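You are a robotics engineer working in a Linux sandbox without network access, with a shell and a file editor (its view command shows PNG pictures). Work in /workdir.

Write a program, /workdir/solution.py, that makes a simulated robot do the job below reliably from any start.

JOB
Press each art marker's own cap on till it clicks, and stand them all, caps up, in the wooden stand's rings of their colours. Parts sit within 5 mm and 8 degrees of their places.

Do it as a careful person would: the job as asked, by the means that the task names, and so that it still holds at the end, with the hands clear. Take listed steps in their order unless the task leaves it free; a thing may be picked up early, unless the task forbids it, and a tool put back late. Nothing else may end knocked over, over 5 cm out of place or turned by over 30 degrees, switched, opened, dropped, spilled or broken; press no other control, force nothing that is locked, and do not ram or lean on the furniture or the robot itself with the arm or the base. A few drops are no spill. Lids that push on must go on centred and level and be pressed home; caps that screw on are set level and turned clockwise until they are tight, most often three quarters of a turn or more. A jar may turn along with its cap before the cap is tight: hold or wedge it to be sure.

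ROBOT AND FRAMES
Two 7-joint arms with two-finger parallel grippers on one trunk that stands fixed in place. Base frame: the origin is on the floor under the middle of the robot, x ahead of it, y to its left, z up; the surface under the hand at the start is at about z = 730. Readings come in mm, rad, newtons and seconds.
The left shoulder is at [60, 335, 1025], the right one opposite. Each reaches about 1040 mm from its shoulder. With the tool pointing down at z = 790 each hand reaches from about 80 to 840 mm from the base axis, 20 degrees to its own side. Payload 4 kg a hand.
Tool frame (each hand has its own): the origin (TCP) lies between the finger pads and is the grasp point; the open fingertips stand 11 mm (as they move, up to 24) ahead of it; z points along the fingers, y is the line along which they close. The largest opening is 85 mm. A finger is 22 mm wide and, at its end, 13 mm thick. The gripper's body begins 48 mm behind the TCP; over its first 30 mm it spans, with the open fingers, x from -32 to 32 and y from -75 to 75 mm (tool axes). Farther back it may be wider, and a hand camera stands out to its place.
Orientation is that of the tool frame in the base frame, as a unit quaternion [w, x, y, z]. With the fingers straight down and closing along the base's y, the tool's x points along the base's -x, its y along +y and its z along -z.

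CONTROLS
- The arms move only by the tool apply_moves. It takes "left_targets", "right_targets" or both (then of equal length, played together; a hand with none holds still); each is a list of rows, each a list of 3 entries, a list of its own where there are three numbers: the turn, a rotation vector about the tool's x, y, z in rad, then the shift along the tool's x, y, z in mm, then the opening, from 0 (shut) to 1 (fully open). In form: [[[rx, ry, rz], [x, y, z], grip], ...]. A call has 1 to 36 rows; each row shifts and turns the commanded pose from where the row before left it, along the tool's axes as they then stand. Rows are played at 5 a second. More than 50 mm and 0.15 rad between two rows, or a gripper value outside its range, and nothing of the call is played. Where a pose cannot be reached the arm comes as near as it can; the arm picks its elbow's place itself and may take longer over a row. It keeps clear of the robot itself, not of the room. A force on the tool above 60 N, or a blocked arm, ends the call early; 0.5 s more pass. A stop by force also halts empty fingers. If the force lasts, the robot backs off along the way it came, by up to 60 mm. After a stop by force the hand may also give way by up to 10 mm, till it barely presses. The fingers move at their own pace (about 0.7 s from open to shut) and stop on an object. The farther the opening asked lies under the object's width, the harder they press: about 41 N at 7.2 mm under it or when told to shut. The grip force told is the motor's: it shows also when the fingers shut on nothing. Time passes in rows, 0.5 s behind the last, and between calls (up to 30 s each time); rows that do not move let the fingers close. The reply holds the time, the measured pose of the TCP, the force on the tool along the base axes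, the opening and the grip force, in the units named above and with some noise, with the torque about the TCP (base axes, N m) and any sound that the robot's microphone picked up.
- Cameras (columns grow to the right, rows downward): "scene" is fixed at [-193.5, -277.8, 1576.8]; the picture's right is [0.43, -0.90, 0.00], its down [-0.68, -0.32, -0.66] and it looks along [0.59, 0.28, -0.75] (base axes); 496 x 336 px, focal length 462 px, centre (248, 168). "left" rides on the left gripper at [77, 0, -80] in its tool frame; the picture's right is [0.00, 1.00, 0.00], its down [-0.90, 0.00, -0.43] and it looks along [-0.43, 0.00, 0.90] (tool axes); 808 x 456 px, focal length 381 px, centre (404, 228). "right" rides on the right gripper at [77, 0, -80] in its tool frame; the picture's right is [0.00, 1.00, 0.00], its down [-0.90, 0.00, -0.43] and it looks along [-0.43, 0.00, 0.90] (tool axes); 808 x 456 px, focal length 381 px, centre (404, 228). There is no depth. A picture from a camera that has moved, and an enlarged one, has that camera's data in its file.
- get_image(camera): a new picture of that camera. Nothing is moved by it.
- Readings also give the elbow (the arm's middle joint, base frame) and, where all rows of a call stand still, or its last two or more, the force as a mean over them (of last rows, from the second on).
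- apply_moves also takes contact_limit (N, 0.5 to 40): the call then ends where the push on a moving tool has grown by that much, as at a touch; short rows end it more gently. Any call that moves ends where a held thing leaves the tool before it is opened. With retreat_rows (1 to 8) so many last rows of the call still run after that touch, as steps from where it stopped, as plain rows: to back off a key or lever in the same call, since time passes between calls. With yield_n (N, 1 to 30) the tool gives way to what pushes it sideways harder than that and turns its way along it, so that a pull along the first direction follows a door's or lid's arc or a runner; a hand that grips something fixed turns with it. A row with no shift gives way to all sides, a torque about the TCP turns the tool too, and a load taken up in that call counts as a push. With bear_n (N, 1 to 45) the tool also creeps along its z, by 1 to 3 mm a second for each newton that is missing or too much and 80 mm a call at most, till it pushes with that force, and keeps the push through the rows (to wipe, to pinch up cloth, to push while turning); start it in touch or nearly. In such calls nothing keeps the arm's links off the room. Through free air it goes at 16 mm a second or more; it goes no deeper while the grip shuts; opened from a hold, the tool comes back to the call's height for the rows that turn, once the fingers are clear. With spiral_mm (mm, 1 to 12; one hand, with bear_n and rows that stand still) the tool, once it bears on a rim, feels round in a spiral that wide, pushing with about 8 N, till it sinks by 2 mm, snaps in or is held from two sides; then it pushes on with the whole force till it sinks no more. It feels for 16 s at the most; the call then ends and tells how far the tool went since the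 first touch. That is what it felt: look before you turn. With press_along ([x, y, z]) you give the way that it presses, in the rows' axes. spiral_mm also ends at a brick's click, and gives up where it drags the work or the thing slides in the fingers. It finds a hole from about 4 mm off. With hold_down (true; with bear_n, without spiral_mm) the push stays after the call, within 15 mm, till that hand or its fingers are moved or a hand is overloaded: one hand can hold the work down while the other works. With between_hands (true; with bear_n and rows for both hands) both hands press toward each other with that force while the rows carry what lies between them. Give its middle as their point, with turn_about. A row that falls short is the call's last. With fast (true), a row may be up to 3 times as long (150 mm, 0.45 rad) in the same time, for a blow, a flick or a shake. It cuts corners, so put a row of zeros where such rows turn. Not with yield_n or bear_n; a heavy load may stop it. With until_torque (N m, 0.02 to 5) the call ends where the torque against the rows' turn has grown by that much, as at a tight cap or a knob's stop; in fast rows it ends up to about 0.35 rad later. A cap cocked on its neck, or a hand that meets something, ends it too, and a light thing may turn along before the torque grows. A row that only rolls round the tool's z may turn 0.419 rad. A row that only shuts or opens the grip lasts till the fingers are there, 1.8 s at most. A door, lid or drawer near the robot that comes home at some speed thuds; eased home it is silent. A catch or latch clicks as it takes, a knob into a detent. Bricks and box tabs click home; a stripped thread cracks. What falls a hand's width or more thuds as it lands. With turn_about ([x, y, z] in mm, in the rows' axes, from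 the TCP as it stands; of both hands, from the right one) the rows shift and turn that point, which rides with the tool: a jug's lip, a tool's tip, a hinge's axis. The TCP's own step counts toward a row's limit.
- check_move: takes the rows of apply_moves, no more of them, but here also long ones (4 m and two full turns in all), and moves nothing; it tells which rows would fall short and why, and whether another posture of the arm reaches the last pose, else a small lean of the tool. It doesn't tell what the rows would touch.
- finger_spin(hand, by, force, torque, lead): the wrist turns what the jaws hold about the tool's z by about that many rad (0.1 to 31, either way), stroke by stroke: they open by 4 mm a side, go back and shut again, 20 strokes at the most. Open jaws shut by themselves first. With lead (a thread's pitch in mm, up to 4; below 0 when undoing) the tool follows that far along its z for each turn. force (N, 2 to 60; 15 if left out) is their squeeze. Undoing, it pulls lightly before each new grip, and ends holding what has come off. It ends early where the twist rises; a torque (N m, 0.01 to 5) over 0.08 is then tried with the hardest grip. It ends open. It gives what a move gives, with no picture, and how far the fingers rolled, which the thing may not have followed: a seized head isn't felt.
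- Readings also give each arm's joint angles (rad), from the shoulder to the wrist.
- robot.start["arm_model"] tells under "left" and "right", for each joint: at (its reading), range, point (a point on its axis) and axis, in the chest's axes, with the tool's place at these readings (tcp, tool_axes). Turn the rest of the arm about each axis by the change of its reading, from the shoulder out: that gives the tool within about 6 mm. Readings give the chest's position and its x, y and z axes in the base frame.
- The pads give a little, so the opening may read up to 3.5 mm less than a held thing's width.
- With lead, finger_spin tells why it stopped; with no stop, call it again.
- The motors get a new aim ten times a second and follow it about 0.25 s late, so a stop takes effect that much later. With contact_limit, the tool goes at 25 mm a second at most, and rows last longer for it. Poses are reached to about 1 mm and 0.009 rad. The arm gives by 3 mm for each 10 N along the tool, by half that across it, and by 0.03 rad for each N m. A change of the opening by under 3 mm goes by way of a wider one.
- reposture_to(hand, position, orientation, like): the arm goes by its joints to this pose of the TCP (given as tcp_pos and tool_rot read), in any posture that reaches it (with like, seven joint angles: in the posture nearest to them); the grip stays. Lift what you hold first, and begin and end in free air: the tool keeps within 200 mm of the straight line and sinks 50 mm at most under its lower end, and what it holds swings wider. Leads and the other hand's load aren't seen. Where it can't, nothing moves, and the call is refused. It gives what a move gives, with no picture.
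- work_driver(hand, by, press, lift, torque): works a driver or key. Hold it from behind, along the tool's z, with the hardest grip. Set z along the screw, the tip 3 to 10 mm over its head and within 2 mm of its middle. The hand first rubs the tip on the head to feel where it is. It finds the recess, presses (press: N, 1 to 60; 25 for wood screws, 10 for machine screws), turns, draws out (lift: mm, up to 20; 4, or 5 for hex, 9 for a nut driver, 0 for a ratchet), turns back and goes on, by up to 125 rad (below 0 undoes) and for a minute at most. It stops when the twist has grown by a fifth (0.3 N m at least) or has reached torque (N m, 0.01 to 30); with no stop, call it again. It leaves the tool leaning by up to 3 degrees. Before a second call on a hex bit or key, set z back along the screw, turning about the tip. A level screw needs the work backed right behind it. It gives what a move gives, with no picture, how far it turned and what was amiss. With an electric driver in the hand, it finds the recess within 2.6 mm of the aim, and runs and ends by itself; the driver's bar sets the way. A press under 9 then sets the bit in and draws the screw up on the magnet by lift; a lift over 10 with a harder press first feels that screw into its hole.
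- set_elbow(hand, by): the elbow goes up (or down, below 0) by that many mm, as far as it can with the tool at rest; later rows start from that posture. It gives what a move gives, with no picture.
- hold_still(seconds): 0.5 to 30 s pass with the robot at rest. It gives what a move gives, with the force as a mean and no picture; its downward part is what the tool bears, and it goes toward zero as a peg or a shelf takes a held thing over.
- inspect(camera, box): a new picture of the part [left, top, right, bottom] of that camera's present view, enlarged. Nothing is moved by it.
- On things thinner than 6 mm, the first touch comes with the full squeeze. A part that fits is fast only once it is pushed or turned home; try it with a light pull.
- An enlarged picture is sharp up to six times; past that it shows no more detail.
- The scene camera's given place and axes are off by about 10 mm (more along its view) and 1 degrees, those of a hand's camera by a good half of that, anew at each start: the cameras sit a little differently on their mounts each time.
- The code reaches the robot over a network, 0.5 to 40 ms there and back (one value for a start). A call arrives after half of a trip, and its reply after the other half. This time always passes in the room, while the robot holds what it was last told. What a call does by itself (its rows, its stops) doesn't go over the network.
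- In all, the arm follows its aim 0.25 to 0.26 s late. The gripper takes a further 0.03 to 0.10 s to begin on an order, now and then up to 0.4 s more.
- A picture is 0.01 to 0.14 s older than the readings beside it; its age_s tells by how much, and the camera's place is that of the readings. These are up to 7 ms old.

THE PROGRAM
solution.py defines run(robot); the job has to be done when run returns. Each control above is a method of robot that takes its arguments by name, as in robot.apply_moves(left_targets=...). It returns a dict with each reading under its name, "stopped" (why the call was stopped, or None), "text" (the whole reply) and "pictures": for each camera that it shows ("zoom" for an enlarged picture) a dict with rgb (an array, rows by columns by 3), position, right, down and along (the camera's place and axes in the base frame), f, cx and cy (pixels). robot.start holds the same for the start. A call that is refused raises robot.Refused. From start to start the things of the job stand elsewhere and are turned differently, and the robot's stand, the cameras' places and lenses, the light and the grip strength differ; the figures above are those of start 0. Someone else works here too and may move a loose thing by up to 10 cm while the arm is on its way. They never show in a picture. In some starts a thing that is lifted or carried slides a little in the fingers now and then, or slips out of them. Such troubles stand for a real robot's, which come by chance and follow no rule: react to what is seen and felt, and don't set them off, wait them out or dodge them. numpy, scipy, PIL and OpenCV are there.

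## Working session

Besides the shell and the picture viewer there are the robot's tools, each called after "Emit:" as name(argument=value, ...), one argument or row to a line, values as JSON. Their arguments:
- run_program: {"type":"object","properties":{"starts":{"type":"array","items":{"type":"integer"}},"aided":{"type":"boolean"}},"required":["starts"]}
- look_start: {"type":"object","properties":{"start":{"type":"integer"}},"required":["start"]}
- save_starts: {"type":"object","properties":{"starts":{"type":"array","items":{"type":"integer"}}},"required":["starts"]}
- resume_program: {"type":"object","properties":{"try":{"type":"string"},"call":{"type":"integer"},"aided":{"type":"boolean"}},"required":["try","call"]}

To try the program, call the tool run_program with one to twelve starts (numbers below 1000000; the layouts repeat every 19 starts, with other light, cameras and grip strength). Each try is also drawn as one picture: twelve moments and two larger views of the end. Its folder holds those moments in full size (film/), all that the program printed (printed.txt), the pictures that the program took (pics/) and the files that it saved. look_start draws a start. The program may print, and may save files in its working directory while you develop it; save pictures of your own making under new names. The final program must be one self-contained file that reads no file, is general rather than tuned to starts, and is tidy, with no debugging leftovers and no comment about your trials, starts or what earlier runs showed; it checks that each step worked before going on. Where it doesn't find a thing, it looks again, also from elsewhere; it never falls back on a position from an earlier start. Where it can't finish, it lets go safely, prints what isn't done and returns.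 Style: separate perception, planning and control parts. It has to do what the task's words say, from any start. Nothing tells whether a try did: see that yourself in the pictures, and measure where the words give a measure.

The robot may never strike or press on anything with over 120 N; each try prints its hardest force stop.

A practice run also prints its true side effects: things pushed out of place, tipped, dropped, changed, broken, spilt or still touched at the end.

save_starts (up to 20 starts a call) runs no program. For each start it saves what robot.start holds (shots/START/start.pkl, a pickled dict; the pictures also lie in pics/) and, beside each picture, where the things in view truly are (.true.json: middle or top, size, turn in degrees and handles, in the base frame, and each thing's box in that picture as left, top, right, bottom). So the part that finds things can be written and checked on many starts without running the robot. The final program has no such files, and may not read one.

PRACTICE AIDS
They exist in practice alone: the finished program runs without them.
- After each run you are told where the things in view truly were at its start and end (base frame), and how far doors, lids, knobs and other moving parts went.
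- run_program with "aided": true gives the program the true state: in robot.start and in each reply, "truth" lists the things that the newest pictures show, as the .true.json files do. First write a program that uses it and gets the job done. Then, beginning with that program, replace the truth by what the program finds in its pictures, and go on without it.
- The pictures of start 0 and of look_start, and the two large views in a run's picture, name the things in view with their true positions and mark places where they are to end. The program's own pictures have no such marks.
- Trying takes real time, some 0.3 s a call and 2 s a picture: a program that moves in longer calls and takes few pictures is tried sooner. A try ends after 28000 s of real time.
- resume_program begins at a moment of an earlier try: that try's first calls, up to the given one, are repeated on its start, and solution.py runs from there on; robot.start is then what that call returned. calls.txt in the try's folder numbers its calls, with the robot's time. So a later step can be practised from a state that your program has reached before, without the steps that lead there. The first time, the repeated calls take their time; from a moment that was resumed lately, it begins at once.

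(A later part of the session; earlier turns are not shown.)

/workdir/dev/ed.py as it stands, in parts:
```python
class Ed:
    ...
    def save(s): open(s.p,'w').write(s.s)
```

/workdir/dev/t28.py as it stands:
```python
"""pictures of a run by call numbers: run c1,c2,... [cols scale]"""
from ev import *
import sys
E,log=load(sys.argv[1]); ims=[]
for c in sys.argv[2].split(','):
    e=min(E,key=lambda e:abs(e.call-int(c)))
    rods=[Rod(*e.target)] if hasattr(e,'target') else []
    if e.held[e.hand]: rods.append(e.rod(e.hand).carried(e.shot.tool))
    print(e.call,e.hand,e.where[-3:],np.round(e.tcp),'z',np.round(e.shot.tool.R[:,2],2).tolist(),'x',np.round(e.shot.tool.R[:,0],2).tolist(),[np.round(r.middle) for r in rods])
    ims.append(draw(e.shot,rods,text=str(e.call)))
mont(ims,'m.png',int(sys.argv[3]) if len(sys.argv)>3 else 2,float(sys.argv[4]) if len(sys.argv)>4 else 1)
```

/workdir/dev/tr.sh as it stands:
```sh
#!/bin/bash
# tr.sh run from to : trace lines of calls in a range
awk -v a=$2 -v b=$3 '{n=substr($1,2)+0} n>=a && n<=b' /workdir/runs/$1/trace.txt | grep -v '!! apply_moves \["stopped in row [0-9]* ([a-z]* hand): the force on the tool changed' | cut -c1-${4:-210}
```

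View /workdir/dev/m.png

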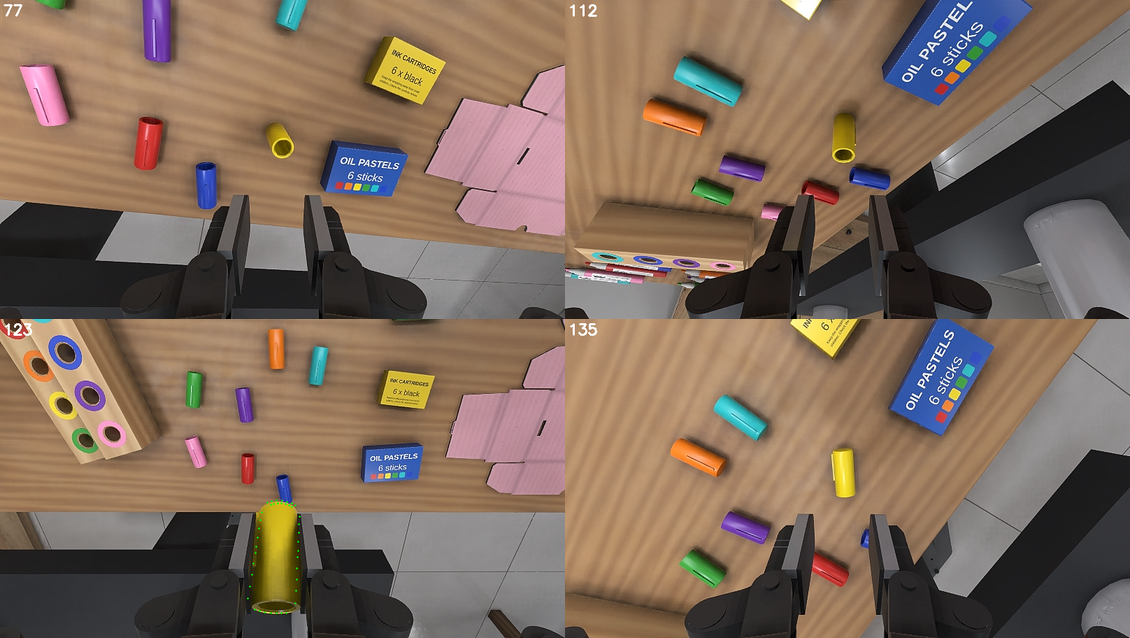

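Emit:
run_program(
  starts=[45,46,47,48,49,50,51,52,53,54,55,56],
)

```text
start 45: the program ran to its end; ended at 935 s after 557 calls; force stops 0; side effects: none; picture: runs/018_start45/film.png
truly, at the start (base frame, mm): marker stand middle [456.0, 6.0, 761.0], turned -28.0 degrees; red art marker middle [473.0, 227.0, 738.0], turned -90.0 degrees; orange art marker middle [313.0, 180.0, 738.0], turned -94.0 degrees; yellow art marker middle [491.0, 119.0, 738.0], turned -92.0 degrees; green art marker middle [283.0, 294.0, 738.0], turned -83.0 degrees; teal art marker middle [322.0, 127.0, 738.0], turned -86.0 degrees; blue art marker middle [490.0, 176.0, 738.0], turned -95.0 degrees; purple art marker middle [292.0, 221.0, 738.0], turned -89.0 degrees; pink art marker middle [509.0, 290.0, 738.0], turned -87.0 degrees; red art marker cap middle [255.0, -201.0, 740.0], turned 85.0 degrees; orange art marker cap middle [356.0, -267.0, 740.0], turned 84.0 degrees; yellow art marker cap middle [263.0, -313.0, 740.0], turned 98.0 degrees; green art marker cap middle [405.0, -132.0, 740.0], turned 86.0 degrees; teal art marker cap middle [418.0, -308.0, 740.0], turned 86.0 degrees; blue art marker cap middle [225.0, -242.0, 740.0], turned 96.0 degrees; purple art marker cap middle [379.0, -215.0, 740.0], turned 99.0 degrees
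truly, at the end (base frame, mm): marker stand middle [456.0, 6.0, 761.0], turned -28.0 degrees; red art marker middle [386.0, 16.0, 805.0], turned -90.0 degrees; orange art marker middle [425.0, -5.0, 805.0], turned -69.0 degrees; yellow art marker middle [465.0, -26.0, 805.0], turned -69.0 degrees; green art marker middle [503.0, -47.0, 805.0], turned -64.0 degrees; teal art marker middle [409.0, 58.0, 823.0], turned -95.0 degrees; blue art marker middle [448.0, 38.0, 823.0], turned 139.0 degrees; purple art marker middle [487.0, 17.0, 823.0], turned 141.0 degrees; pink art marker middle [526.0, -4.0, 823.0], turned 140.0 degrees; red art marker cap middle [387.0, 17.0, 859.0], turned 168.0 degrees; orange art marker cap middle [425.0, -4.0, 859.0], turned -165.0 degrees; yellow art marker cap middle [465.0, -25.0, 859.0], turned -161.0 degrees; green art marker cap middle [503.0, -46.0, 859.0], turned -155.0 degrees; teal art marker cap middle [409.0, 59.0, 877.0], turned 177.0 degrees; blue art marker cap middle [449.0, 37.0, 877.0], turned 51.0 degrees; purple art marker cap middle [488.0, 17.0, 877.0], turned 47.0 degrees
All markers are capped and stand.

start 46: the program ran to its end; ended at 955 s after 570 calls; force stops 0; side effects: none; picture: runs/018_start46/film.png
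truly, at the start (base frame, mm): marker stand middle [405.0, -16.0, 761.0], turned 166.0 degrees; red art marker middle [494.0, 173.0, 738.0], turned -91.0 degrees; orange art marker middle [289.0, 140.0, 738.0], turned -92.0 degrees; yellow art marker middle [466.0, 84.0, 738.0], turned -87.0 degrees; green art marker middle [277.0, 238.0, 738.0], turned -82.0 degrees; teal art marker middle [308.0, 95.0, 738.0], turned -92.0 degrees; blue art marker middle [500.0, 133.0, 738.0], turned -93.0 degrees; purple art marker middle [337.0, 177.0, 738.0], turned -88.0 degrees; pink art marker middle [504.0, 248.0, 738.0], turned -88.0 degrees; red art marker cap middle [265.0, -248.0, 740.0], turned 83.0 degrees; orange art marker cap middle [351.0, -304.0, 740.0], turned 86.0 degrees; yellow art marker cap middle [275.0, -365.0, 740.0], turned 103.0 degrees; green art marker cap middle [406.0, -186.0, 740.0], turned 87.0 degrees; teal art marker cap middle [360.0, -348.0, 740.0], turned 80.0 degrees; blue art marker cap middle [250.0, -294.0, 740.0], turned 98.0 degrees; purple art marker cap middle [433.0, -257.0, 740.0], turned 100.0 degrees
truly, at the end (base frame, mm): marker stand middle [405.0, -16.0, 761.0], turned 166.0 degrees; red art marker middle [474.0, -9.0, 805.0], turned -89.0 degrees; orange art marker middle [432.0, 2.0, 805.0], turned -29.0 degrees; yellow art marker middle [389.0, 13.0, 805.0], turned -56.0 degrees; green art marker middle [347.0, 23.0, 805.0], turned -50.0 degrees; teal art marker middle [463.0, -55.0, 823.0], turned -74.0 degrees; blue art marker middle [421.0, -45.0, 823.0], turned -25.0 degrees; purple art marker middle [378.0, -35.0, 823.0], turned -30.0 degrees; pink art marker middle [335.0, -23.0, 823.0], turned -26.0 degrees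; red art marker cap middle [474.0, -8.0, 859.0], turned 177.0 degrees; orange art marker cap middle [432.0, 3.0, 859.0], turned -154.0 degrees; yellow art marker cap middle [389.0, 14.0, 859.0], turned -145.0 degrees; green art marker cap middle [346.0, 23.0, 859.0], turned -145.0 degrees; teal art marker cap middle [463.0, -55.0, 877.0], turned -174.0 degrees; blue art marker cap middle [420.0, -44.0, 877.0], turned -114.0 degrees; purple art marker cap middle [377.0, -34.0, 877.0], turned -117.0 degrees
All markers are capped and stand.

start 47: the program ran to its end; ended at 952 s after 587 calls; force stops 0; side effects: none; picture: runs/018_start47/film.png
truly, at the start (base frame, mm): marker stand middle [461.0, -36.0, 761.0], turned -20.0 degrees; red art marker middle [559.0, 218.0, 738.0], turned -90.0 degrees; orange art marker middle [399.0, 176.0, 738.0], turned -87.0 degrees; yellow art marker middle [600.0, 135.0, 738.0], turned -88.0 degrees; green art marker middle [421.0, 276.0, 738.0], turned -92.0 degrees; teal art marker middle [396.0, 93.0, 738.0], turned -83.0 degrees; blue art marker middle [625.0, 171.0, 738.0], turned -89.0 degrees; purple art marker middle [396.0, 217.0, 738.0], turned -85.0 degrees; pink art marker middle [572.0, 270.0, 738.0], turned -94.0 degrees; red art marker cap middle [340.0, -209.0, 740.0], turned 85.0 degrees; orange art marker cap middle [497.0, -261.0, 740.0], turned 91.0 degrees; yellow art marker cap middle [405.0, -313.0, 740.0], turned 102.0 degrees; green art marker cap middle [477.0, -163.0, 740.0], turned 77.0 degrees; teal art marker cap middle [516.0, -336.0, 740.0], turned 89.0 degrees; blue art marker cap middle [402.0, -271.0, 740.0], turned 101.0 degrees; purple art marker cap middle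 [513.0, -212.0, 740.0], turned 103.0 degrees
truly, at the end (base frame, mm): marker stand middle [461.0, -36.0, 761.0], turned -20.0 degrees; red art marker middle [390.0, -36.0, 805.0], turned -151.0 degrees; orange art marker middle [432.0, -51.0, 805.0], turned -59.0 degrees; yellow art marker middle [474.0, -65.0, 805.0], turned -60.0 degrees; green art marker middle [514.0, -81.0, 805.0], turned -59.0 degrees; teal art marker middle [406.0, 9.0, 823.0], turned -86.0 degrees; blue art marker middle [449.0, -6.0, 823.0], turned 151.0 degrees; purple art marker middle [489.0, -21.0, 823.0], turned 146.0 degrees; pink art marker middle [531.0, -34.0, 823.0], turned 150.0 degrees; red art marker cap middle [390.0, -35.0, 859.0], turned 171.0 degrees; orange art marker cap middle [432.0, -50.0, 859.0], turned -144.0 degrees; yellow art marker cap middle [473.0, -65.0, 859.0], turned -146.0 degrees; green art marker cap middle [514.0, -80.0, 859.0], turned -144.0 degrees; teal art marker cap middle [406.0, 10.0, 877.0], turned -179.0 degrees; blue art marker cap middle [450.0, -6.0, 877.0], turned 51.0 degrees; purple art marker cap middle [490.0, -21.0, 877.0], turned 59.0 degrees
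A step did not work: the marker did not lie in its place.
All markers are capped and stand.

start 48: the program ran to its end; ended at 907 s after 538 calls; force stops 0; side effects: none; picture: runs/018_start48/film.png
truly, at the start (base frame, mm): marker stand middle [485.0, -61.0, 761.0], turned 88.0 degrees; red art marker middle [468.0, 230.0, 738.0], turned -81.0 degrees; orange art marker middle [307.0, 182.0, 738.0], turned -87.0 degrees; yellow art marker middle [468.0, 139.0, 738.0], turned -87.0 degrees; green art marker middle [314.0, 289.0, 738.0], turned -98.0 degrees; teal art marker middle [306.0, 145.0, 738.0], turned -90.0 degrees; blue art marker middle [471.0, 185.0, 738.0], turned -90.0 degrees; purple art marker middle [299.0, 232.0, 738.0], turned -86.0 degrees; pink art marker middle [478.0, 278.0, 738.0], turned -92.0 degrees; red art marker cap middle [316.0, -225.0, 740.0], turned 93.0 degrees; orange art marker cap middle [409.0, -254.0, 740.0], turned 91.0 degrees; yellow art marker cap middle [277.0, -311.0, 740.0], turned 103.0 degrees; green art marker cap middle [324.0, -153.0, 740.0], turned 71.0 degrees; teal art marker cap middle [371.0, -296.0, 740.0], turned 82.0 degrees; blue art marker cap middle [240.0, -253.0, 740.0], turned 100.0 degrees; purple art marker cap middle [408.0, -199.0, 740.0], turned 102.0 degrees
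truly, at the end (base frame, mm): marker stand middle [485.0, -61.0, 761.0], turned 88.0 degrees; red art marker middle [506.0, -128.0, 805.0], turned -90.0 degrees; orange art marker middle [509.0, -84.0, 805.0], turned -89.0 degrees; yellow art marker middle [510.0, -40.0, 805.0], turned -89.0 degrees; green art marker middle [510.0, 4.0, 805.0], turned -89.0 degrees; teal art marker middle [458.0, -126.0, 823.0], turned -95.0 degrees; blue art marker middle [460.0, -83.0, 823.0], turned -95.0 degrees; purple art marker middle [461.0, -39.0, 823.0], turned -90.0 degrees; pink art marker middle [463.0, 5.0, 823.0], turned -93.0 degrees; red art marker cap middle [506.0, -127.0, 859.0], turned 171.0 degrees; orange art marker cap middle [509.0, -83.0, 859.0], turned 175.0 degrees; yellow art marker cap middle [510.0, -39.0, 859.0], turned -179.0 degrees; green art marker cap middle [510.0, 5.0, 859.0], turned 175.0 degrees; teal art marker cap middle [458.0, -126.0, 877.0], turned 167.0 degrees; blue art marker cap middle [460.0, -82.0, 877.0], turned -179.0 degrees; purple art marker cap middle [461.0, -38.0, 877.0], turned 179.0 degrees
All markers are capped and stand.

start 49: the program ran to its end; ended at 909 s after 552 calls; force stops 0; side effects: none; picture: runs/018_start49/film.png
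truly, at the start (base frame, mm): marker stand middle [395.0, 34.0, 761.0], turned 79.0 degrees; red art marker middle [533.0, 281.0, 738.0], turned -87.0 degrees; orange art marker middle [357.0, 229.0, 738.0], turned -95.0 degrees; yellow art marker middle [502.0, 176.0, 738.0], turned -88.0 degrees; green art marker middle [334.0, 336.0, 738.0], turned -92.0 degrees; teal art marker middle [346.0, 181.0, 738.0], turned -86.0 degrees; blue art marker middle [548.0, 227.0, 738.0], turned -88.0 degrees; purple art marker middle [343.0, 283.0, 738.0], turned -90.0 degrees; pink art marker middle [544.0, 352.0, 738.0], turned -97.0 degrees; red art marker cap middle [336.0, -156.0, 740.0], turned 88.0 degrees; orange art marker cap middle [396.0, -217.0, 740.0], turned 83.0 degrees; yellow art marker cap middle [309.0, -272.0, 740.0], turned 102.0 degrees; green art marker cap middle [389.0, -103.0, 740.0], turned 77.0 degrees; teal art marker cap middle [443.0, -254.0, 740.0], turned 86.0 degrees; blue art marker cap middle [330.0, -218.0, 740.0], turned 102.0 degrees; purple art marker cap middle [420.0, -155.0, 740.0], turned 98.0 degrees
truly, at the end (base frame, mm): marker stand middle [395.0, 34.0, 761.0], turned 79.0 degrees; red art marker middle [405.0, -36.0, 805.0], turned -88.0 degrees; orange art marker middle [413.0, 7.0, 805.0], turned -95.0 degrees; yellow art marker middle [422.0, 50.0, 805.0], turned -89.0 degrees; green art marker middle [431.0, 93.0, 805.0], turned -90.0 degrees; teal art marker middle [358.0, -26.0, 823.0], turned -93.0 degrees; blue art marker middle [366.0, 16.0, 823.0], turned -90.0 degrees; purple art marker middle [375.0, 60.0, 823.0], turned -102.0 degrees; pink art marker middle [384.0, 103.0, 823.0], turned -90.0 degrees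; red art marker cap middle [405.0, -36.0, 859.0], turned 174.0 degrees; orange art marker cap middle [413.0, 8.0, 859.0], turned 176.0 degrees; yellow art marker cap middle [422.0, 51.0, 859.0], turned 177.0 degrees; green art marker cap middle [430.0, 94.0, 859.0], turned -164.0 degrees; teal art marker cap middle [358.0, -25.0, 877.0], turned 177.0 degrees; blue art marker cap middle [367.0, 17.0, 877.0], turned 169.0 degrees; purple art marker cap middle [375.0, 61.0, 877.0], turned -180.0 degrees
All markers are capped and stand.

start 50: the program ran to its end; ended at 897 s after 539 calls; force stops 0; side effects: none; picture: runs/018_start50/film.png
truly, at the start (base frame, mm): marker stand middle [455.0, 38.0, 761.0], turned 92.0 degrees; red art marker middle [504.0, 276.0, 738.0], turned -89.0 degrees; orange art marker middle [367.0, 232.0, 738.0], turned -89.0 degrees; yellow art marker middle [532.0, 158.0, 738.0], turned -89.0 degrees; green art marker middle [363.0, 318.0, 738.0], turned -87.0 degrees; teal art marker middle [355.0, 167.0, 738.0], turned -87.0 degrees; blue art marker middle [534.0, 209.0, 738.0], turned -90.0 degrees; purple art marker middle [339.0, 275.0, 738.0], turned -87.0 degrees; pink art marker middle [523.0, 351.0, 738.0], turned -87.0 degrees; red art marker cap middle [292.0, -154.0, 740.0], turned 85.0 degrees; orange art marker cap middle [452.0, -208.0, 740.0], turned 89.0 degrees; yellow art marker cap middle [329.0, -285.0, 740.0], turned 101.0 degrees; green art marker cap middle [453.0, -115.0, 740.0], turned 82.0 degrees; teal art marker cap middle [444.0, -270.0, 740.0], turned 85.0 degrees; blue art marker cap middle [301.0, -228.0, 740.0], turned 100.0 degrees; purple art marker cap middle [437.0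, -159.0, 740.0], turned 100.0 degrees
truly, at the end (base frame, mm): marker stand middle [455.0, 38.0, 761.0], turned 92.0 degrees; red art marker middle [482.0, -27.0, 805.0], turned -89.0 degrees; orange art marker middle [480.0, 18.0, 805.0], turned -93.0 degrees; yellow art marker middle [478.0, 62.0, 805.0], turned -89.0 degrees; green art marker middle [476.0, 105.0, 805.0], turned -95.0 degrees; teal art marker middle [434.0, -28.0, 823.0], turned -94.0 degrees; blue art marker middle [433.0, 15.0, 823.0], turned -90.0 degrees; purple art marker middle [430.0, 60.0, 823.0], turned -100.0 degrees; pink art marker middle [429.0, 103.0, 823.0], turned -90.0 degrees; red art marker cap middle [482.0, -26.0, 859.0], turned 171.0 degrees; orange art marker cap middle [480.0, 19.0, 859.0], turned -179.0 degrees; yellow art marker cap middle [478.0, 63.0, 859.0], turned -179.0 degrees; green art marker cap middle [476.0, 106.0, 859.0], turned -180.0 degrees; teal art marker cap middle [434.0, -27.0, 877.0], turned -178.0 degrees; blue art marker cap middle [433.0, 16.0, 877.0], turned 171.0 degrees; purple art marker cap middle [430.0, 61.0, 877.0], turned 179.0 degrees
All markers are capped and stand.

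start 51: the program ran to its end; ended at 1064 s after 612 calls; force stops 0; side effects: none; picture: runs/018_start51/film.png
truly, at the start (base frame, mm): marker stand middle [468.0, 54.0, 761.0], turned -173.0 degrees; red art marker middle [520.0, 330.0, 738.0], turned -88.0 degrees; orange art marker middle [370.0, 282.0, 738.0], turned -91.0 degrees; yellow art marker middle [528.0, 198.0, 738.0], turned -94.0 degrees; green art marker middle [338.0, 382.0, 738.0], turned -85.0 degrees; teal art marker middle [328.0, 179.0, 738.0], turned -79.0 degrees; blue art marker middle [534.0, 251.0, 738.0], turned -92.0 degrees; purple art marker middle [360.0, 332.0, 738.0], turned -98.0 degrees; pink art marker middle [548.0, 376.0, 738.0], turned -92.0 degrees; red art marker cap middle [313.0, -103.0, 740.0], turned 86.0 degrees; orange art marker cap middle [440.0, -161.0, 740.0], turned 87.0 degrees; yellow art marker cap middle [283.0, -225.0, 740.0], turned 96.0 degrees; green art marker cap middle [447.0, -47.0, 740.0], turned 84.0 degrees; teal art marker cap middle [480.0, -240.0, 740.0], turned 94.0 degrees; blue art marker cap middle [292.0, -181.0, 740.0], turned 99.0 degrees; purple art marker cap middle [379.0, -112.0, 740.0], turned 90.0 degrees
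truly, at the end (base frame, mm): marker stand middle [468.0, 54.0, 761.0], turned -173.0 degrees; orange art marker middle [487.0, 80.0, 805.0], turned -120.0 degrees; yellow art marker middle [443.0, 75.0, 805.0], turned -36.0 degrees; green art marker middle [400.0, 68.0, 805.0], turned -35.0 degrees; teal art marker middle [535.0, 38.0, 823.0], turned -54.0 degrees; blue art marker middle [492.0, 32.0, 823.0], turned 1.0 degrees; purple art marker middle [448.0, 26.0, 823.0], turned -4.0 degrees; pink art marker middle [405.0, 22.0, 823.0], turned 0.0 degrees; red art marker cap middle [529.0, 87.0, 859.0], turned -144.0 degrees; orange art marker cap middle [486.0, 80.0, 859.0], turned -119.0 degrees; yellow art marker cap middle [442.0, 75.0, 859.0], turned -126.0 degrees; green art marker cap middle [399.0, 69.0, 859.0], turned -115.0 degrees; teal art marker cap middle [535.0, 39.0, 877.0], turned -139.0 degrees; blue art marker cap middle [491.0, 32.0, 877.0], turned -100.0 degrees; purple art marker cap middle [448.0, 26.0, 877.0], turned -99.0 degrees; pink art marker cap middle [404.0, 22.0, 877.0], turned -92.0 degrees
A step did not work: the marker did not lie in its place.
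All markers are capped and stand.

start 52: the program ran to its end; ended at 996 s after 578 calls; force stops 0; side effects: none; picture: runs/018_start52/film.png
truly, at the start (base frame, mm): marker stand middle [503.0, -8.0, 761.0], turned -139.0 degrees; red art marker middle [575.0, 220.0, 738.0], turned -92.0 degrees; orange art marker middle [375.0, 186.0, 738.0], turned -90.0 degrees; yellow art marker middle [565.0, 124.0, 738.0], turned -85.0 degrees; green art marker middle [398.0, 297.0, 738.0], turned -91.0 degrees; teal art marker middle [400.0, 137.0, 738.0], turned -82.0 degrees; blue art marker middle [567.0, 171.0, 738.0], turned -85.0 degrees; purple art marker middle [418.0, 258.0, 738.0], turned -87.0 degrees; pink art marker middle [569.0, 309.0, 738.0], turned -90.0 degrees; red art marker cap middle [341.0, -198.0, 740.0], turned 83.0 degrees; orange art marker cap middle [454.0, -255.0, 740.0], turned 88.0 degrees; yellow art marker cap middle [390.0, -332.0, 740.0], turned 105.0 degrees; green art marker cap middle [460.0, -141.0, 740.0], turned 78.0 degrees; teal art marker cap middle [524.0, -291.0, 740.0], turned 90.0 degrees; blue art marker cap middle [374.0, -285.0, 740.0], turned 105.0 degrees; purple art marker cap middle [521.0, -175.0, 740.0], turned 101.0 degrees
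truly, at the end (base frame, mm): marker stand middle [503.0, -8.0, 761.0], turned -139.0 degrees; red art marker middle [537.0, 53.0, 805.0], turned -84.0 degrees; orange art marker middle [505.0, 25.0, 805.0], turned -2.0 degrees; yellow art marker middle [471.0, -4.0, 805.0], turned 0.0 degrees; green art marker middle [438.0, -32.0, 805.0], turned 4.0 degrees; teal art marker middle [568.0, 16.0, 823.0], turned -19.0 degrees; blue art marker middle [535.0, -12.0, 823.0], turned -4.0 degrees; purple art marker middle [502.0, -41.0, 823.0], turned -9.0 degrees; pink art marker middle [469.0, -69.0, 823.0], turned 179.0 degrees; red art marker cap middle [537.0, 54.0, 859.0], turned 175.0 degrees; orange art marker cap middle [504.0, 25.0, 859.0], turned -91.0 degrees; yellow art marker cap middle [470.0, -4.0, 859.0], turned -82.0 degrees; green art marker cap middle [437.0, -33.0, 859.0], turned -61.0 degrees; teal art marker cap middle [568.0, 16.0, 877.0], turned -109.0 degrees; blue art marker cap middle [534.0, -12.0, 877.0], turned -108.0 degrees; purple art marker cap middle [501.0, -41.0, 877.0], turned -95.0 degrees
A step did not work: the capped marker had slid in the right hand.
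A step did not work: the marker hung badly in the fingers.
All markers are capped and stand.

start 53: the program ran to its end; ended at 994 s after 588 calls; force stops 0; side effects: none; picture: runs/018_start53/film.png
truly, at the start (base frame, mm): marker stand middle [499.0, -22.0, 761.0], turned 119.0 degrees; red art marker middle [579.0, 238.0, 738.0], turned -88.0 degrees; orange art marker middle [420.0, 189.0, 738.0], turned -95.0 degrees; yellow art marker middle [596.0, 144.0, 738.0], turned -87.0 degrees; green art marker middle [418.0, 275.0, 738.0], turned -84.0 degrees; teal art marker middle [385.0, 118.0, 738.0], turned -88.0 degrees; blue art marker middle [578.0, 195.0, 738.0], turned -84.0 degrees; purple art marker middle [414.0, 233.0, 738.0], turned -89.0 degrees; pink art marker middle [629.0, 277.0, 738.0], turned -92.0 degrees; red art marker cap middle [378.0, -198.0, 740.0], turned 87.0 degrees; orange art marker cap middle [461.0, -258.0, 740.0], turned 83.0 degrees; yellow art marker cap middle [407.0, -307.0, 740.0], turned 103.0 degrees; green art marker cap middle [534.0, -152.0, 740.0], turned 85.0 degrees; teal art marker cap middle [469.0, -320.0, 740.0], turned 84.0 degrees; blue art marker cap middle [392.0, -264.0, 740.0], turned 106.0 degrees; purple art marker cap middle [501.0, -203.0, 740.0], turned 99.0 degrees
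truly, at the end (base frame, mm): marker stand middle [499.0, -22.0, 761.0], turned 119.0 degrees; red art marker middle [552.0, -68.0, 805.0], turned -91.0 degrees; orange art marker middle [531.0, -31.0, 805.0], turned 122.0 degrees; yellow art marker middle [509.0, 9.0, 805.0], turned -90.0 degrees; green art marker middle [488.0, 47.0, 805.0], turned -85.0 degrees; teal art marker middle [510.0, -91.0, 823.0], turned -69.0 degrees; blue art marker middle [488.0, -53.0, 823.0], turned -69.0 degrees; purple art marker middle [467.0, -15.0, 823.0], turned -73.0 degrees; pink art marker middle [446.0, 23.0, 823.0], turned -70.0 degrees; red art marker cap middle [552.0, -67.0, 859.0], turned -180.0 degrees; orange art marker cap middle [530.0, -30.0, 859.0], turned -115.0 degrees; yellow art marker cap middle [509.0, 10.0, 859.0], turned -179.0 degrees; green art marker cap middle [488.0, 48.0, 859.0], turned -163.0 degrees; teal art marker cap middle [510.0, -90.0, 877.0], turned -161.0 degrees; blue art marker cap middle [488.0, -52.0, 877.0], turned -177.0 degrees; purple art marker cap middle [467.0, -14.0, 877.0], turned -159.0 degrees
A step did not work: the marker did not lie in its place.
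All markers are capped and stand.

start 54: the program ran to its end; ended at 904 s after 539 calls; force stops 0; side effects: none; picture: runs/018_start54/film.png
truly, at the start (base frame, mm): marker stand middle [396.0, -19.0, 761.0], turned 126.0 degrees; red art marker middle [487.0, 223.0, 738.0], turned -89.0 degrees; orange art marker middle [298.0, 192.0, 738.0], turned -95.0 degrees; yellow art marker middle [475.0, 111.0, 738.0], turned -93.0 degrees; green art marker middle [319.0, 274.0, 738.0], turned -92.0 degrees; teal art marker middle [305.0, 143.0, 738.0], turned -94.0 degrees; blue art marker middle [472.0, 182.0, 738.0], turned -87.0 degrees; purple art marker middle [313.0, 236.0, 738.0], turned -93.0 degrees; pink art marker middle [473.0, 288.0, 738.0], turned -92.0 degrees; red art marker cap middle [274.0, -206.0, 740.0], turned 85.0 degrees; orange art marker cap middle [333.0, -255.0, 740.0], turned 83.0 degrees; yellow art marker cap middle [242.0, -318.0, 740.0], turned 97.0 degrees; green art marker cap middle [372.0, -166.0, 740.0], turned 77.0 degrees; teal art marker cap middle [343.0, -301.0, 740.0], turned 78.0 degrees; blue art marker cap middle [268.0, -269.0, 740.0], turned 104.0 degrees; purple art marker cap middle [371.0, -205.0, 740.0], turned 95.0 degrees
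truly, at the end (base frame, mm): marker stand middle [396.0, -19.0, 761.0], turned 126.0 degrees; red art marker middle [454.0, -57.0, 805.0], turned -86.0 degrees; orange art marker middle [428.0, -23.0, 805.0], turned -100.0 degrees; yellow art marker middle [402.0, 13.0, 805.0], turned -90.0 degrees; green art marker middle [376.0, 49.0, 805.0], turned -90.0 degrees; teal art marker middle [415.0, -86.0, 823.0], turned -69.0 degrees; blue art marker middle [389.0, -50.0, 823.0], turned -65.0 degrees; purple art marker middle [363.0, -14.0, 823.0], turned -69.0 degrees; pink art marker middle [337.0, 21.0, 823.0], turned -65.0 degrees; red art marker cap middle [454.0, -56.0, 859.0], turned 170.0 degrees; orange art marker cap middle [428.0, -22.0, 859.0], turned 163.0 degrees; yellow art marker cap middle [402.0, 14.0, 859.0], turned 179.0 degrees; green art marker cap middle [376.0, 50.0, 859.0], turned 177.0 degrees; teal art marker cap middle [415.0, -85.0, 877.0], turned -165.0 degrees; blue art marker cap middle [389.0, -49.0, 877.0], turned -154.0 degrees; purple art marker cap middle [363.0, -13.0, 877.0], turned -172.0 degrees
All markers are capped and stand.

start 55: the program ran to its end; ended at 959 s after 571 calls; force stops 0; side effects: none; picture: runs/018_start55/film.png
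truly, at the start (base frame, mm): marker stand middle [352.0, -17.0, 761.0], turned 45.0 degrees; red art marker middle [496.0, 217.0, 738.0], turned -91.0 degrees; orange art marker middle [271.0, 180.0, 738.0], turned -83.0 degrees; yellow art marker middle [456.0, 112.0, 738.0], turned -86.0 degrees; green art marker middle [286.0, 278.0, 738.0], turned -84.0 degrees; teal art marker middle [275.0, 116.0, 738.0], turned -88.0 degrees; blue art marker middle [535.0, 175.0, 738.0], turned -93.0 degrees; purple art marker middle [285.0, 224.0, 738.0], turned -86.0 degrees; pink art marker middle [464.0, 280.0, 738.0], turned -94.0 degrees; red art marker cap middle [267.0, -205.0, 740.0], turned 83.0 degrees; orange art marker cap middle [400.0, -249.0, 740.0], turned 95.0 degrees; green art marker cap middle [403.0, -149.0, 740.0], turned 85.0 degrees; teal art marker cap middle [357.0, -323.0, 740.0], turned 84.0 degrees; blue art marker cap middle [281.0, -251.0, 740.0], turned 97.0 degrees; purple art marker cap middle [394.0, -207.0, 740.0], turned 102.0 degrees; pink art marker cap middle [225.0, -147.0, 740.0], turned 100.0 degrees
truly, at the end (base frame, mm): marker stand middle [352.0, -17.0, 761.0], turned 45.0 degrees; red art marker middle [322.0, -81.0, 805.0], turned -89.0 degrees; orange art marker middle [354.0, -48.0, 805.0], turned 3.0 degrees; yellow art marker middle [384.0, -18.0, 805.0], turned 5.0 degrees; green art marker middle [417.0, 13.0, 805.0], turned 12.0 degrees; teal art marker middle [288.0, -46.0, 823.0], turned -86.0 degrees; blue art marker middle [319.0, -16.0, 823.0], turned 171.0 degrees; purple art marker middle [351.0, 15.0, 823.0], turned -144.0 degrees; pink art marker middle [382.0, 46.0, 823.0], turned -145.0 degrees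; red art marker cap middle [323.0, -80.0, 859.0], turned 161.0 degrees; orange art marker cap middle [353.0, -49.0, 859.0], turned -79.0 degrees; yellow art marker cap middle [384.0, -18.0, 859.0], turned -86.0 degrees; green art marker cap middle [416.0, 13.0, 859.0], turned -86.0 degrees; teal art marker cap middle [288.0, -45.0, 877.0], turned 150.0 degrees; blue art marker cap middle [320.0, -15.0, 877.0], turned 124.0 degrees; purple art marker cap middle [352.0, 16.0, 877.0], turned 121.0 degrees
A step did not work: the capped marker had slid in the right hand.
A step did not work: a move ended early: stopped in row 10 (left hand): the held thing left the tool; the commanded pose is now the measured one.
The blue marker slipped out of the left hand.
All markers are capped and stand.

start 56: the program ran to its end; ended at 943 s after 543 calls; force stops 0; side effects: none; picture: runs/018_start56/film.png
truly, at the start (base frame, mm): marker stand middle [458.0, 109.0, 761.0], turned 146.0 degrees; red art marker middle [554.0, 329.0, 738.0], turned -87.0 degrees; orange art marker middle [336.0, 279.0, 738.0], turned -91.0 degrees; yellow art marker middle [507.0, 235.0, 738.0], turned -84.0 degrees; green art marker middle [370.0, 395.0, 738.0], turned -85.0 degrees; teal art marker middle [325.0, 235.0, 738.0], turned -86.0 degrees; blue art marker middle [542.0, 285.0, 738.0], turned -93.0 degrees; purple art marker middle [387.0, 325.0, 738.0], turned -96.0 degrees; pink art marker middle [555.0, 396.0, 738.0], turned -96.0 degrees; red art marker cap middle [359.0, -110.0, 740.0], turned 88.0 degrees; orange art marker cap middle [407.0, -163.0, 740.0], turned 87.0 degrees; yellow art marker cap middle [346.0, -226.0, 740.0], turned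 107.0 degrees; green art marker cap middle [475.0, -35.0, 740.0], turned 84.0 degrees; teal art marker cap middle [421.0, -201.0, 740.0], turned 86.0 degrees; blue art marker cap middle [289.0, -141.0, 740.0], turned 97.0 degrees; purple art marker cap middle [419.0, -118.0, 740.0], turned 92.0 degrees
truly, at the end (base frame, mm): marker stand middle [458.0, 109.0, 761.0], turned 146.0 degrees; red art marker middle [525.0, 91.0, 805.0], turned -50.0 degrees; orange art marker middle [489.0, 116.0, 805.0], turned -69.0 degrees; yellow art marker middle [452.0, 141.0, 805.0], turned -69.0 degrees; green art marker middle [416.0, 166.0, 805.0], turned -69.0 degrees; teal art marker middle [499.0, 52.0, 823.0], turned -99.0 degrees; blue art marker middle [461.0, 76.0, 823.0], turned -44.0 degrees; purple art marker middle [426.0, 102.0, 823.0], turned -45.0 degrees; pink art marker middle [390.0, 127.0, 823.0], turned -44.0 degrees; red art marker cap middle [524.0, 92.0, 859.0], turned -146.0 degrees; orange art marker cap middle [488.0, 117.0, 859.0], turned -167.0 degrees; yellow art marker cap middle [452.0, 142.0, 859.0], turned -169.0 degrees; green art marker cap middle [416.0, 167.0, 859.0], turned -159.0 degrees; teal art marker cap middle [499.0, 53.0, 877.0], turned 174.0 degrees; blue art marker cap middle [461.0, 77.0, 877.0], turned -144.0 degrees; purple art marker cap middle [425.0, 103.0, 877.0], turned -134.0 degrees
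All markers are capped and stand.
```

```bash
cd /workdir/dev; for n in $(seq 45 56); do echo == $n; ./tr.sh 018_start$n 0 900 170 | grep  "MISHAP\|lay_down\|hand_back\|grasp\|UPR\|slid\|out of reach\|NOT SEEN\|REFUSED\|thud\|blocked" | grep -v snap | head -12; done; python - <<'EOF'
import re,glob,numpy as np
for kind,pat in (('marker',r'held marker .*score ([\d.]+)'),('cap',r'held cap mid.*score ([\d.]+)'),('capped',r'held capped.*score ([\d.]+)'),('offered',r'offered.*score ([\d.]+)')):
    v=np.array([float(x) for f in glob.glob('/workdir/runs/018_*/trace.txt') for x in re.findall(pat,open(f).read())]); print(kind,len(v),np.percentile(v,[0,1,5,50]))
EOF
```

```text
== 45
[548]    standing purple NOT SEEN
== 46
[100]    grasp left gap 7.3 True False station 22 z [-0.17, 0.09, -0.98]
[103]    grasp left gap 7.9 True False station 22 z [0.01, 0.17, -0.98]
[109] > lay_down left t=188 sw 30 17
== 47
[32]    lying red marker NOT SEEN
[33] MISHAP fetch the marker did not lie in its place
[39]    grasp left gap 8.4 True False station 90 z [0.09, 0.0, -1.0]
[42]    grasp left gap 8.3 True False station 90 z [0.09, 0.0, -1.0]
[49] > lay_down left t=83 sw 30 13
== 48
== 49
[542]    standing teal NOT SEEN
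== 50
== 51
[100]    lying orange marker NOT SEEN
[101] MISHAP fetch the marker did not lie in its place
[104]    grasp left gap -4.2 False False station -2 z [-0.26, -0.03, -0.97]
[109]    grasp right gap -4.5 False False station -2 z [0.26, 0.03, -0.97]
[120] > lay_down right t=218 sw 37 14
== 52
[280] MISHAP stand_up the capped marker had slid in the right hand
[283] > hand_back t=477 sw 45 63
[292] MISHAP stand_up the marker hung badly in the fingers
[568]    standing pink NOT SEEN
== 53
[235]    lying orange marker NOT SEEN
[236] MISHAP fetch the marker did not lie in its place
[242]    grasp left gap 2.7 True False station 22 z [-0.17, 0.01, -0.98]
[247]    grasp left gap 5.9 True False station -2 z [0.09, 0.08, -0.99]
[250]    grasp left gap 8.0 True False station -2 z [0.09, 0.08, -0.99]
[259] > lay_down left t=430 sw 29 25
== 54
== 55
[331] MISHAP stand_up the capped marker had slid in the right hand
[368]    !! apply_moves ['heard: thud', 'stopped in row 10 (left hand): the held thing left the tool; the commanded pose is now the measured one']
[368] MISHAP press_cap a move ended early: stopped in row 10 (left hand): the held thing left the tool; the commanded pose is now the measured one
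[562]    standing red NOT SEEN
== 56
[534]    standing red NOT SEEN
[534]    standing teal NOT SEEN
marker 193 [0.35   0.3684 0.446  0.67  ]
cap 192 [0.69   0.7382 0.8155 0.95  ]
capped 199 [0.22   0.2696 0.429  0.74  ]
offered 96 [0.33   0.3585 0.38   0.44  ]
```

```bash
cd /workdir/dev; python - <<'EOF'
from PIL import Image
im=Image.open('/workdir/start0/pics/000_scene.png'); print(im.size)
import glob
ims=[Image.open(f'/workdir/runs/018_start{n}/film.png').crop((0,600,640,1000)) for n in (45,52,55,56)]
W=Image.new('RGB',(1280,800))
for k,i in enumerate(ims): W.paste(i,(640*(k%2),400*(k//2)))
W.save('m.png')
EOF
```

```text
(496, 336)
```

View /workdir/dev/m.png

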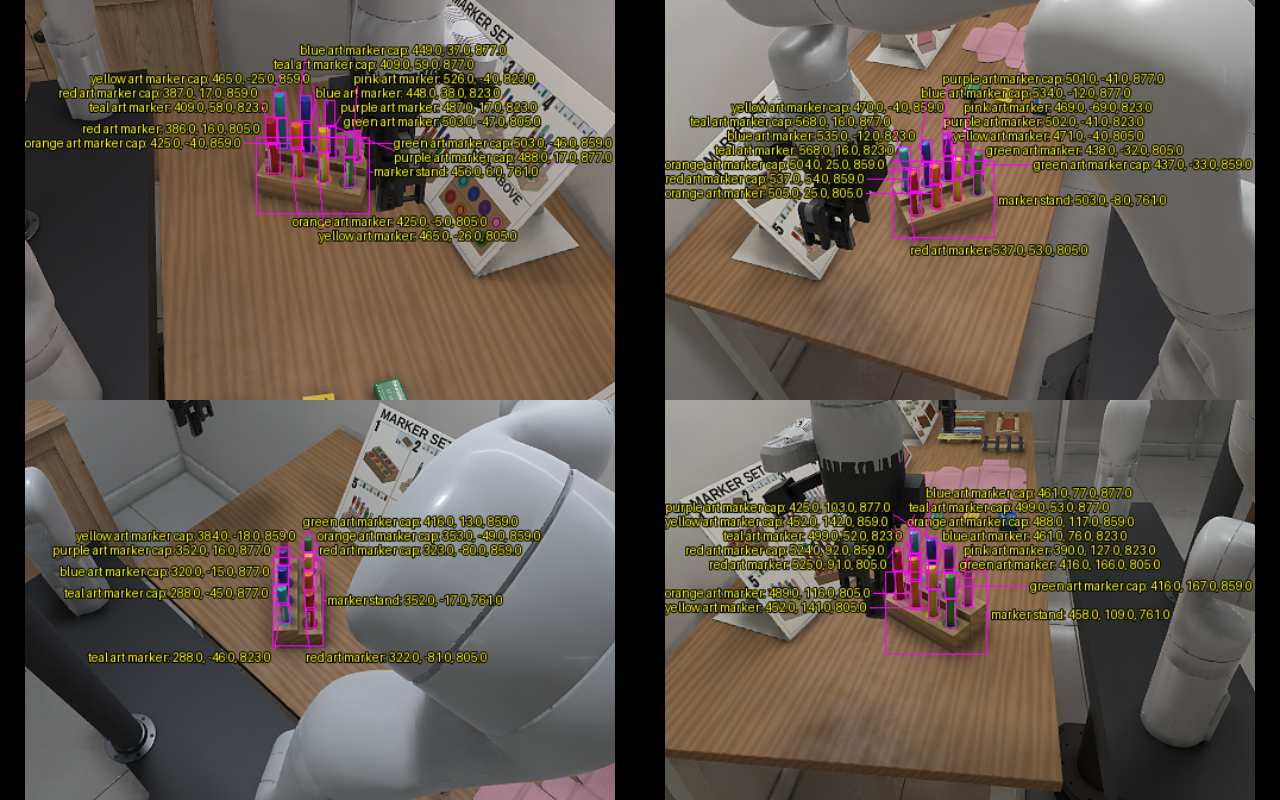

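```bash
cd /workdir/dev; python t28.py 018_start51 96,104,109 3 0.6; cp m.png m1.png; python t28.py 018_start53 242,247,250 3 0.6; cp m.png m2.png; python t28.py 018_start46 100,103 3 0.6; cp m.png m3.png;  python t28.py 018_start47 39,42 3 0.6; python - <<'EOF'
from PIL import Image
ims=[Image.open(f) for f in('m1.png','m2.png','m3.png','m.png')]
W=Image.new('RGB',(ims[0].width,ims[0].height*3)); h=ims[0].height; w=ims[0].width//3
W.paste(ims[0],(0,0)); W.paste(ims[1],(0,h)); W.paste(ims[2],(0,2*h)); W.paste(ims[3].crop((w,0,2*w,h)),(2*w,2*h)); W.save('m.png')
EOF
./tr.sh 018_start51 100 135 200
```

```text
95 left ['fetch', 'pick_up', 'approach'] [382. 268. 885.] z [-0.09, 0.09, -0.99] x [1.0, -0.0, -0.09] []
104 left ['fetch', 'pick_up', 'approach'] [381. 269. 886.] z [-0.09, 0.09, -0.99] x [1.0, -0.01, -0.09] []
109 left ['fetch', 'pick_up', 'approach'] [370. 208. 881.] z [-0.26, -0.03, -0.97] x [0.96, 0.1, -0.26] []
242 left ['approach', 'search', 'view'] [ 458.  188. 1014.] z [0.0, 0.0, -1.0] x [1.0, -0.0, 0.0] []
247 left ['fetch', 'pick_up', 'approach'] [390. 151. 883.] z [-0.17, 0.01, -0.98] x [0.98, -0.07, -0.17] []
250 left ['fetch', 'pick_up', 'approach'] [356. 139. 886.] z [0.09, 0.08, -0.99] x [0.99, -0.08, 0.08] []
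100 left ['fetch', 'pick_up', 'approach'] [279. 129. 884.] z [0.1, 0.08, -0.99] x [0.99, -0.04, 0.09] []
103 left ['fetch', 'pick_up', 'approach'] [314. 127. 886.] z [-0.17, 0.09, -0.98] x [0.98, -0.02, -0.17] []
39 left ['approach', 'search', 'view'] [ 598.  218. 1011.] z [-0.0, -0.0, -1.0] x [1.0, 0.0, -0.0] []
42 left ['fetch', 'pick_up', 'approach'] [626. 238. 884.] z [0.09, 0.0, -1.0] x [1.0, 0.0, 0.09] []
[100]    lying orange marker NOT SEEN
[101] MISHAP fetch the marker did not lie in its place
[101] > fetch orange marker t=189 sw 32 17
[104]    grasp left gap -4.2 False False station -2 z [-0.26, -0.03, -0.97]
[109]    grasp right gap -4.5 False False station -2 z [0.26, 0.03, -0.97]
[115]    feel right False went 26.6 of 26.9 z 779.7 F [-0.7 -0.4 -0.3] tip None
[118]    feel right True went 23.8 of 27.0 z 756.0 F [-0.1 -0.1  0.4] tip None
[120] > lay_down right t=218 sw 37 14
[129]    feel right True went 47.0 of 70.0 z 756.4 F [ 0.4 -1.3  1. ] tip [305.  129.5 737.7]
[131] > fetch orange marker t=236 sw 37 14
```

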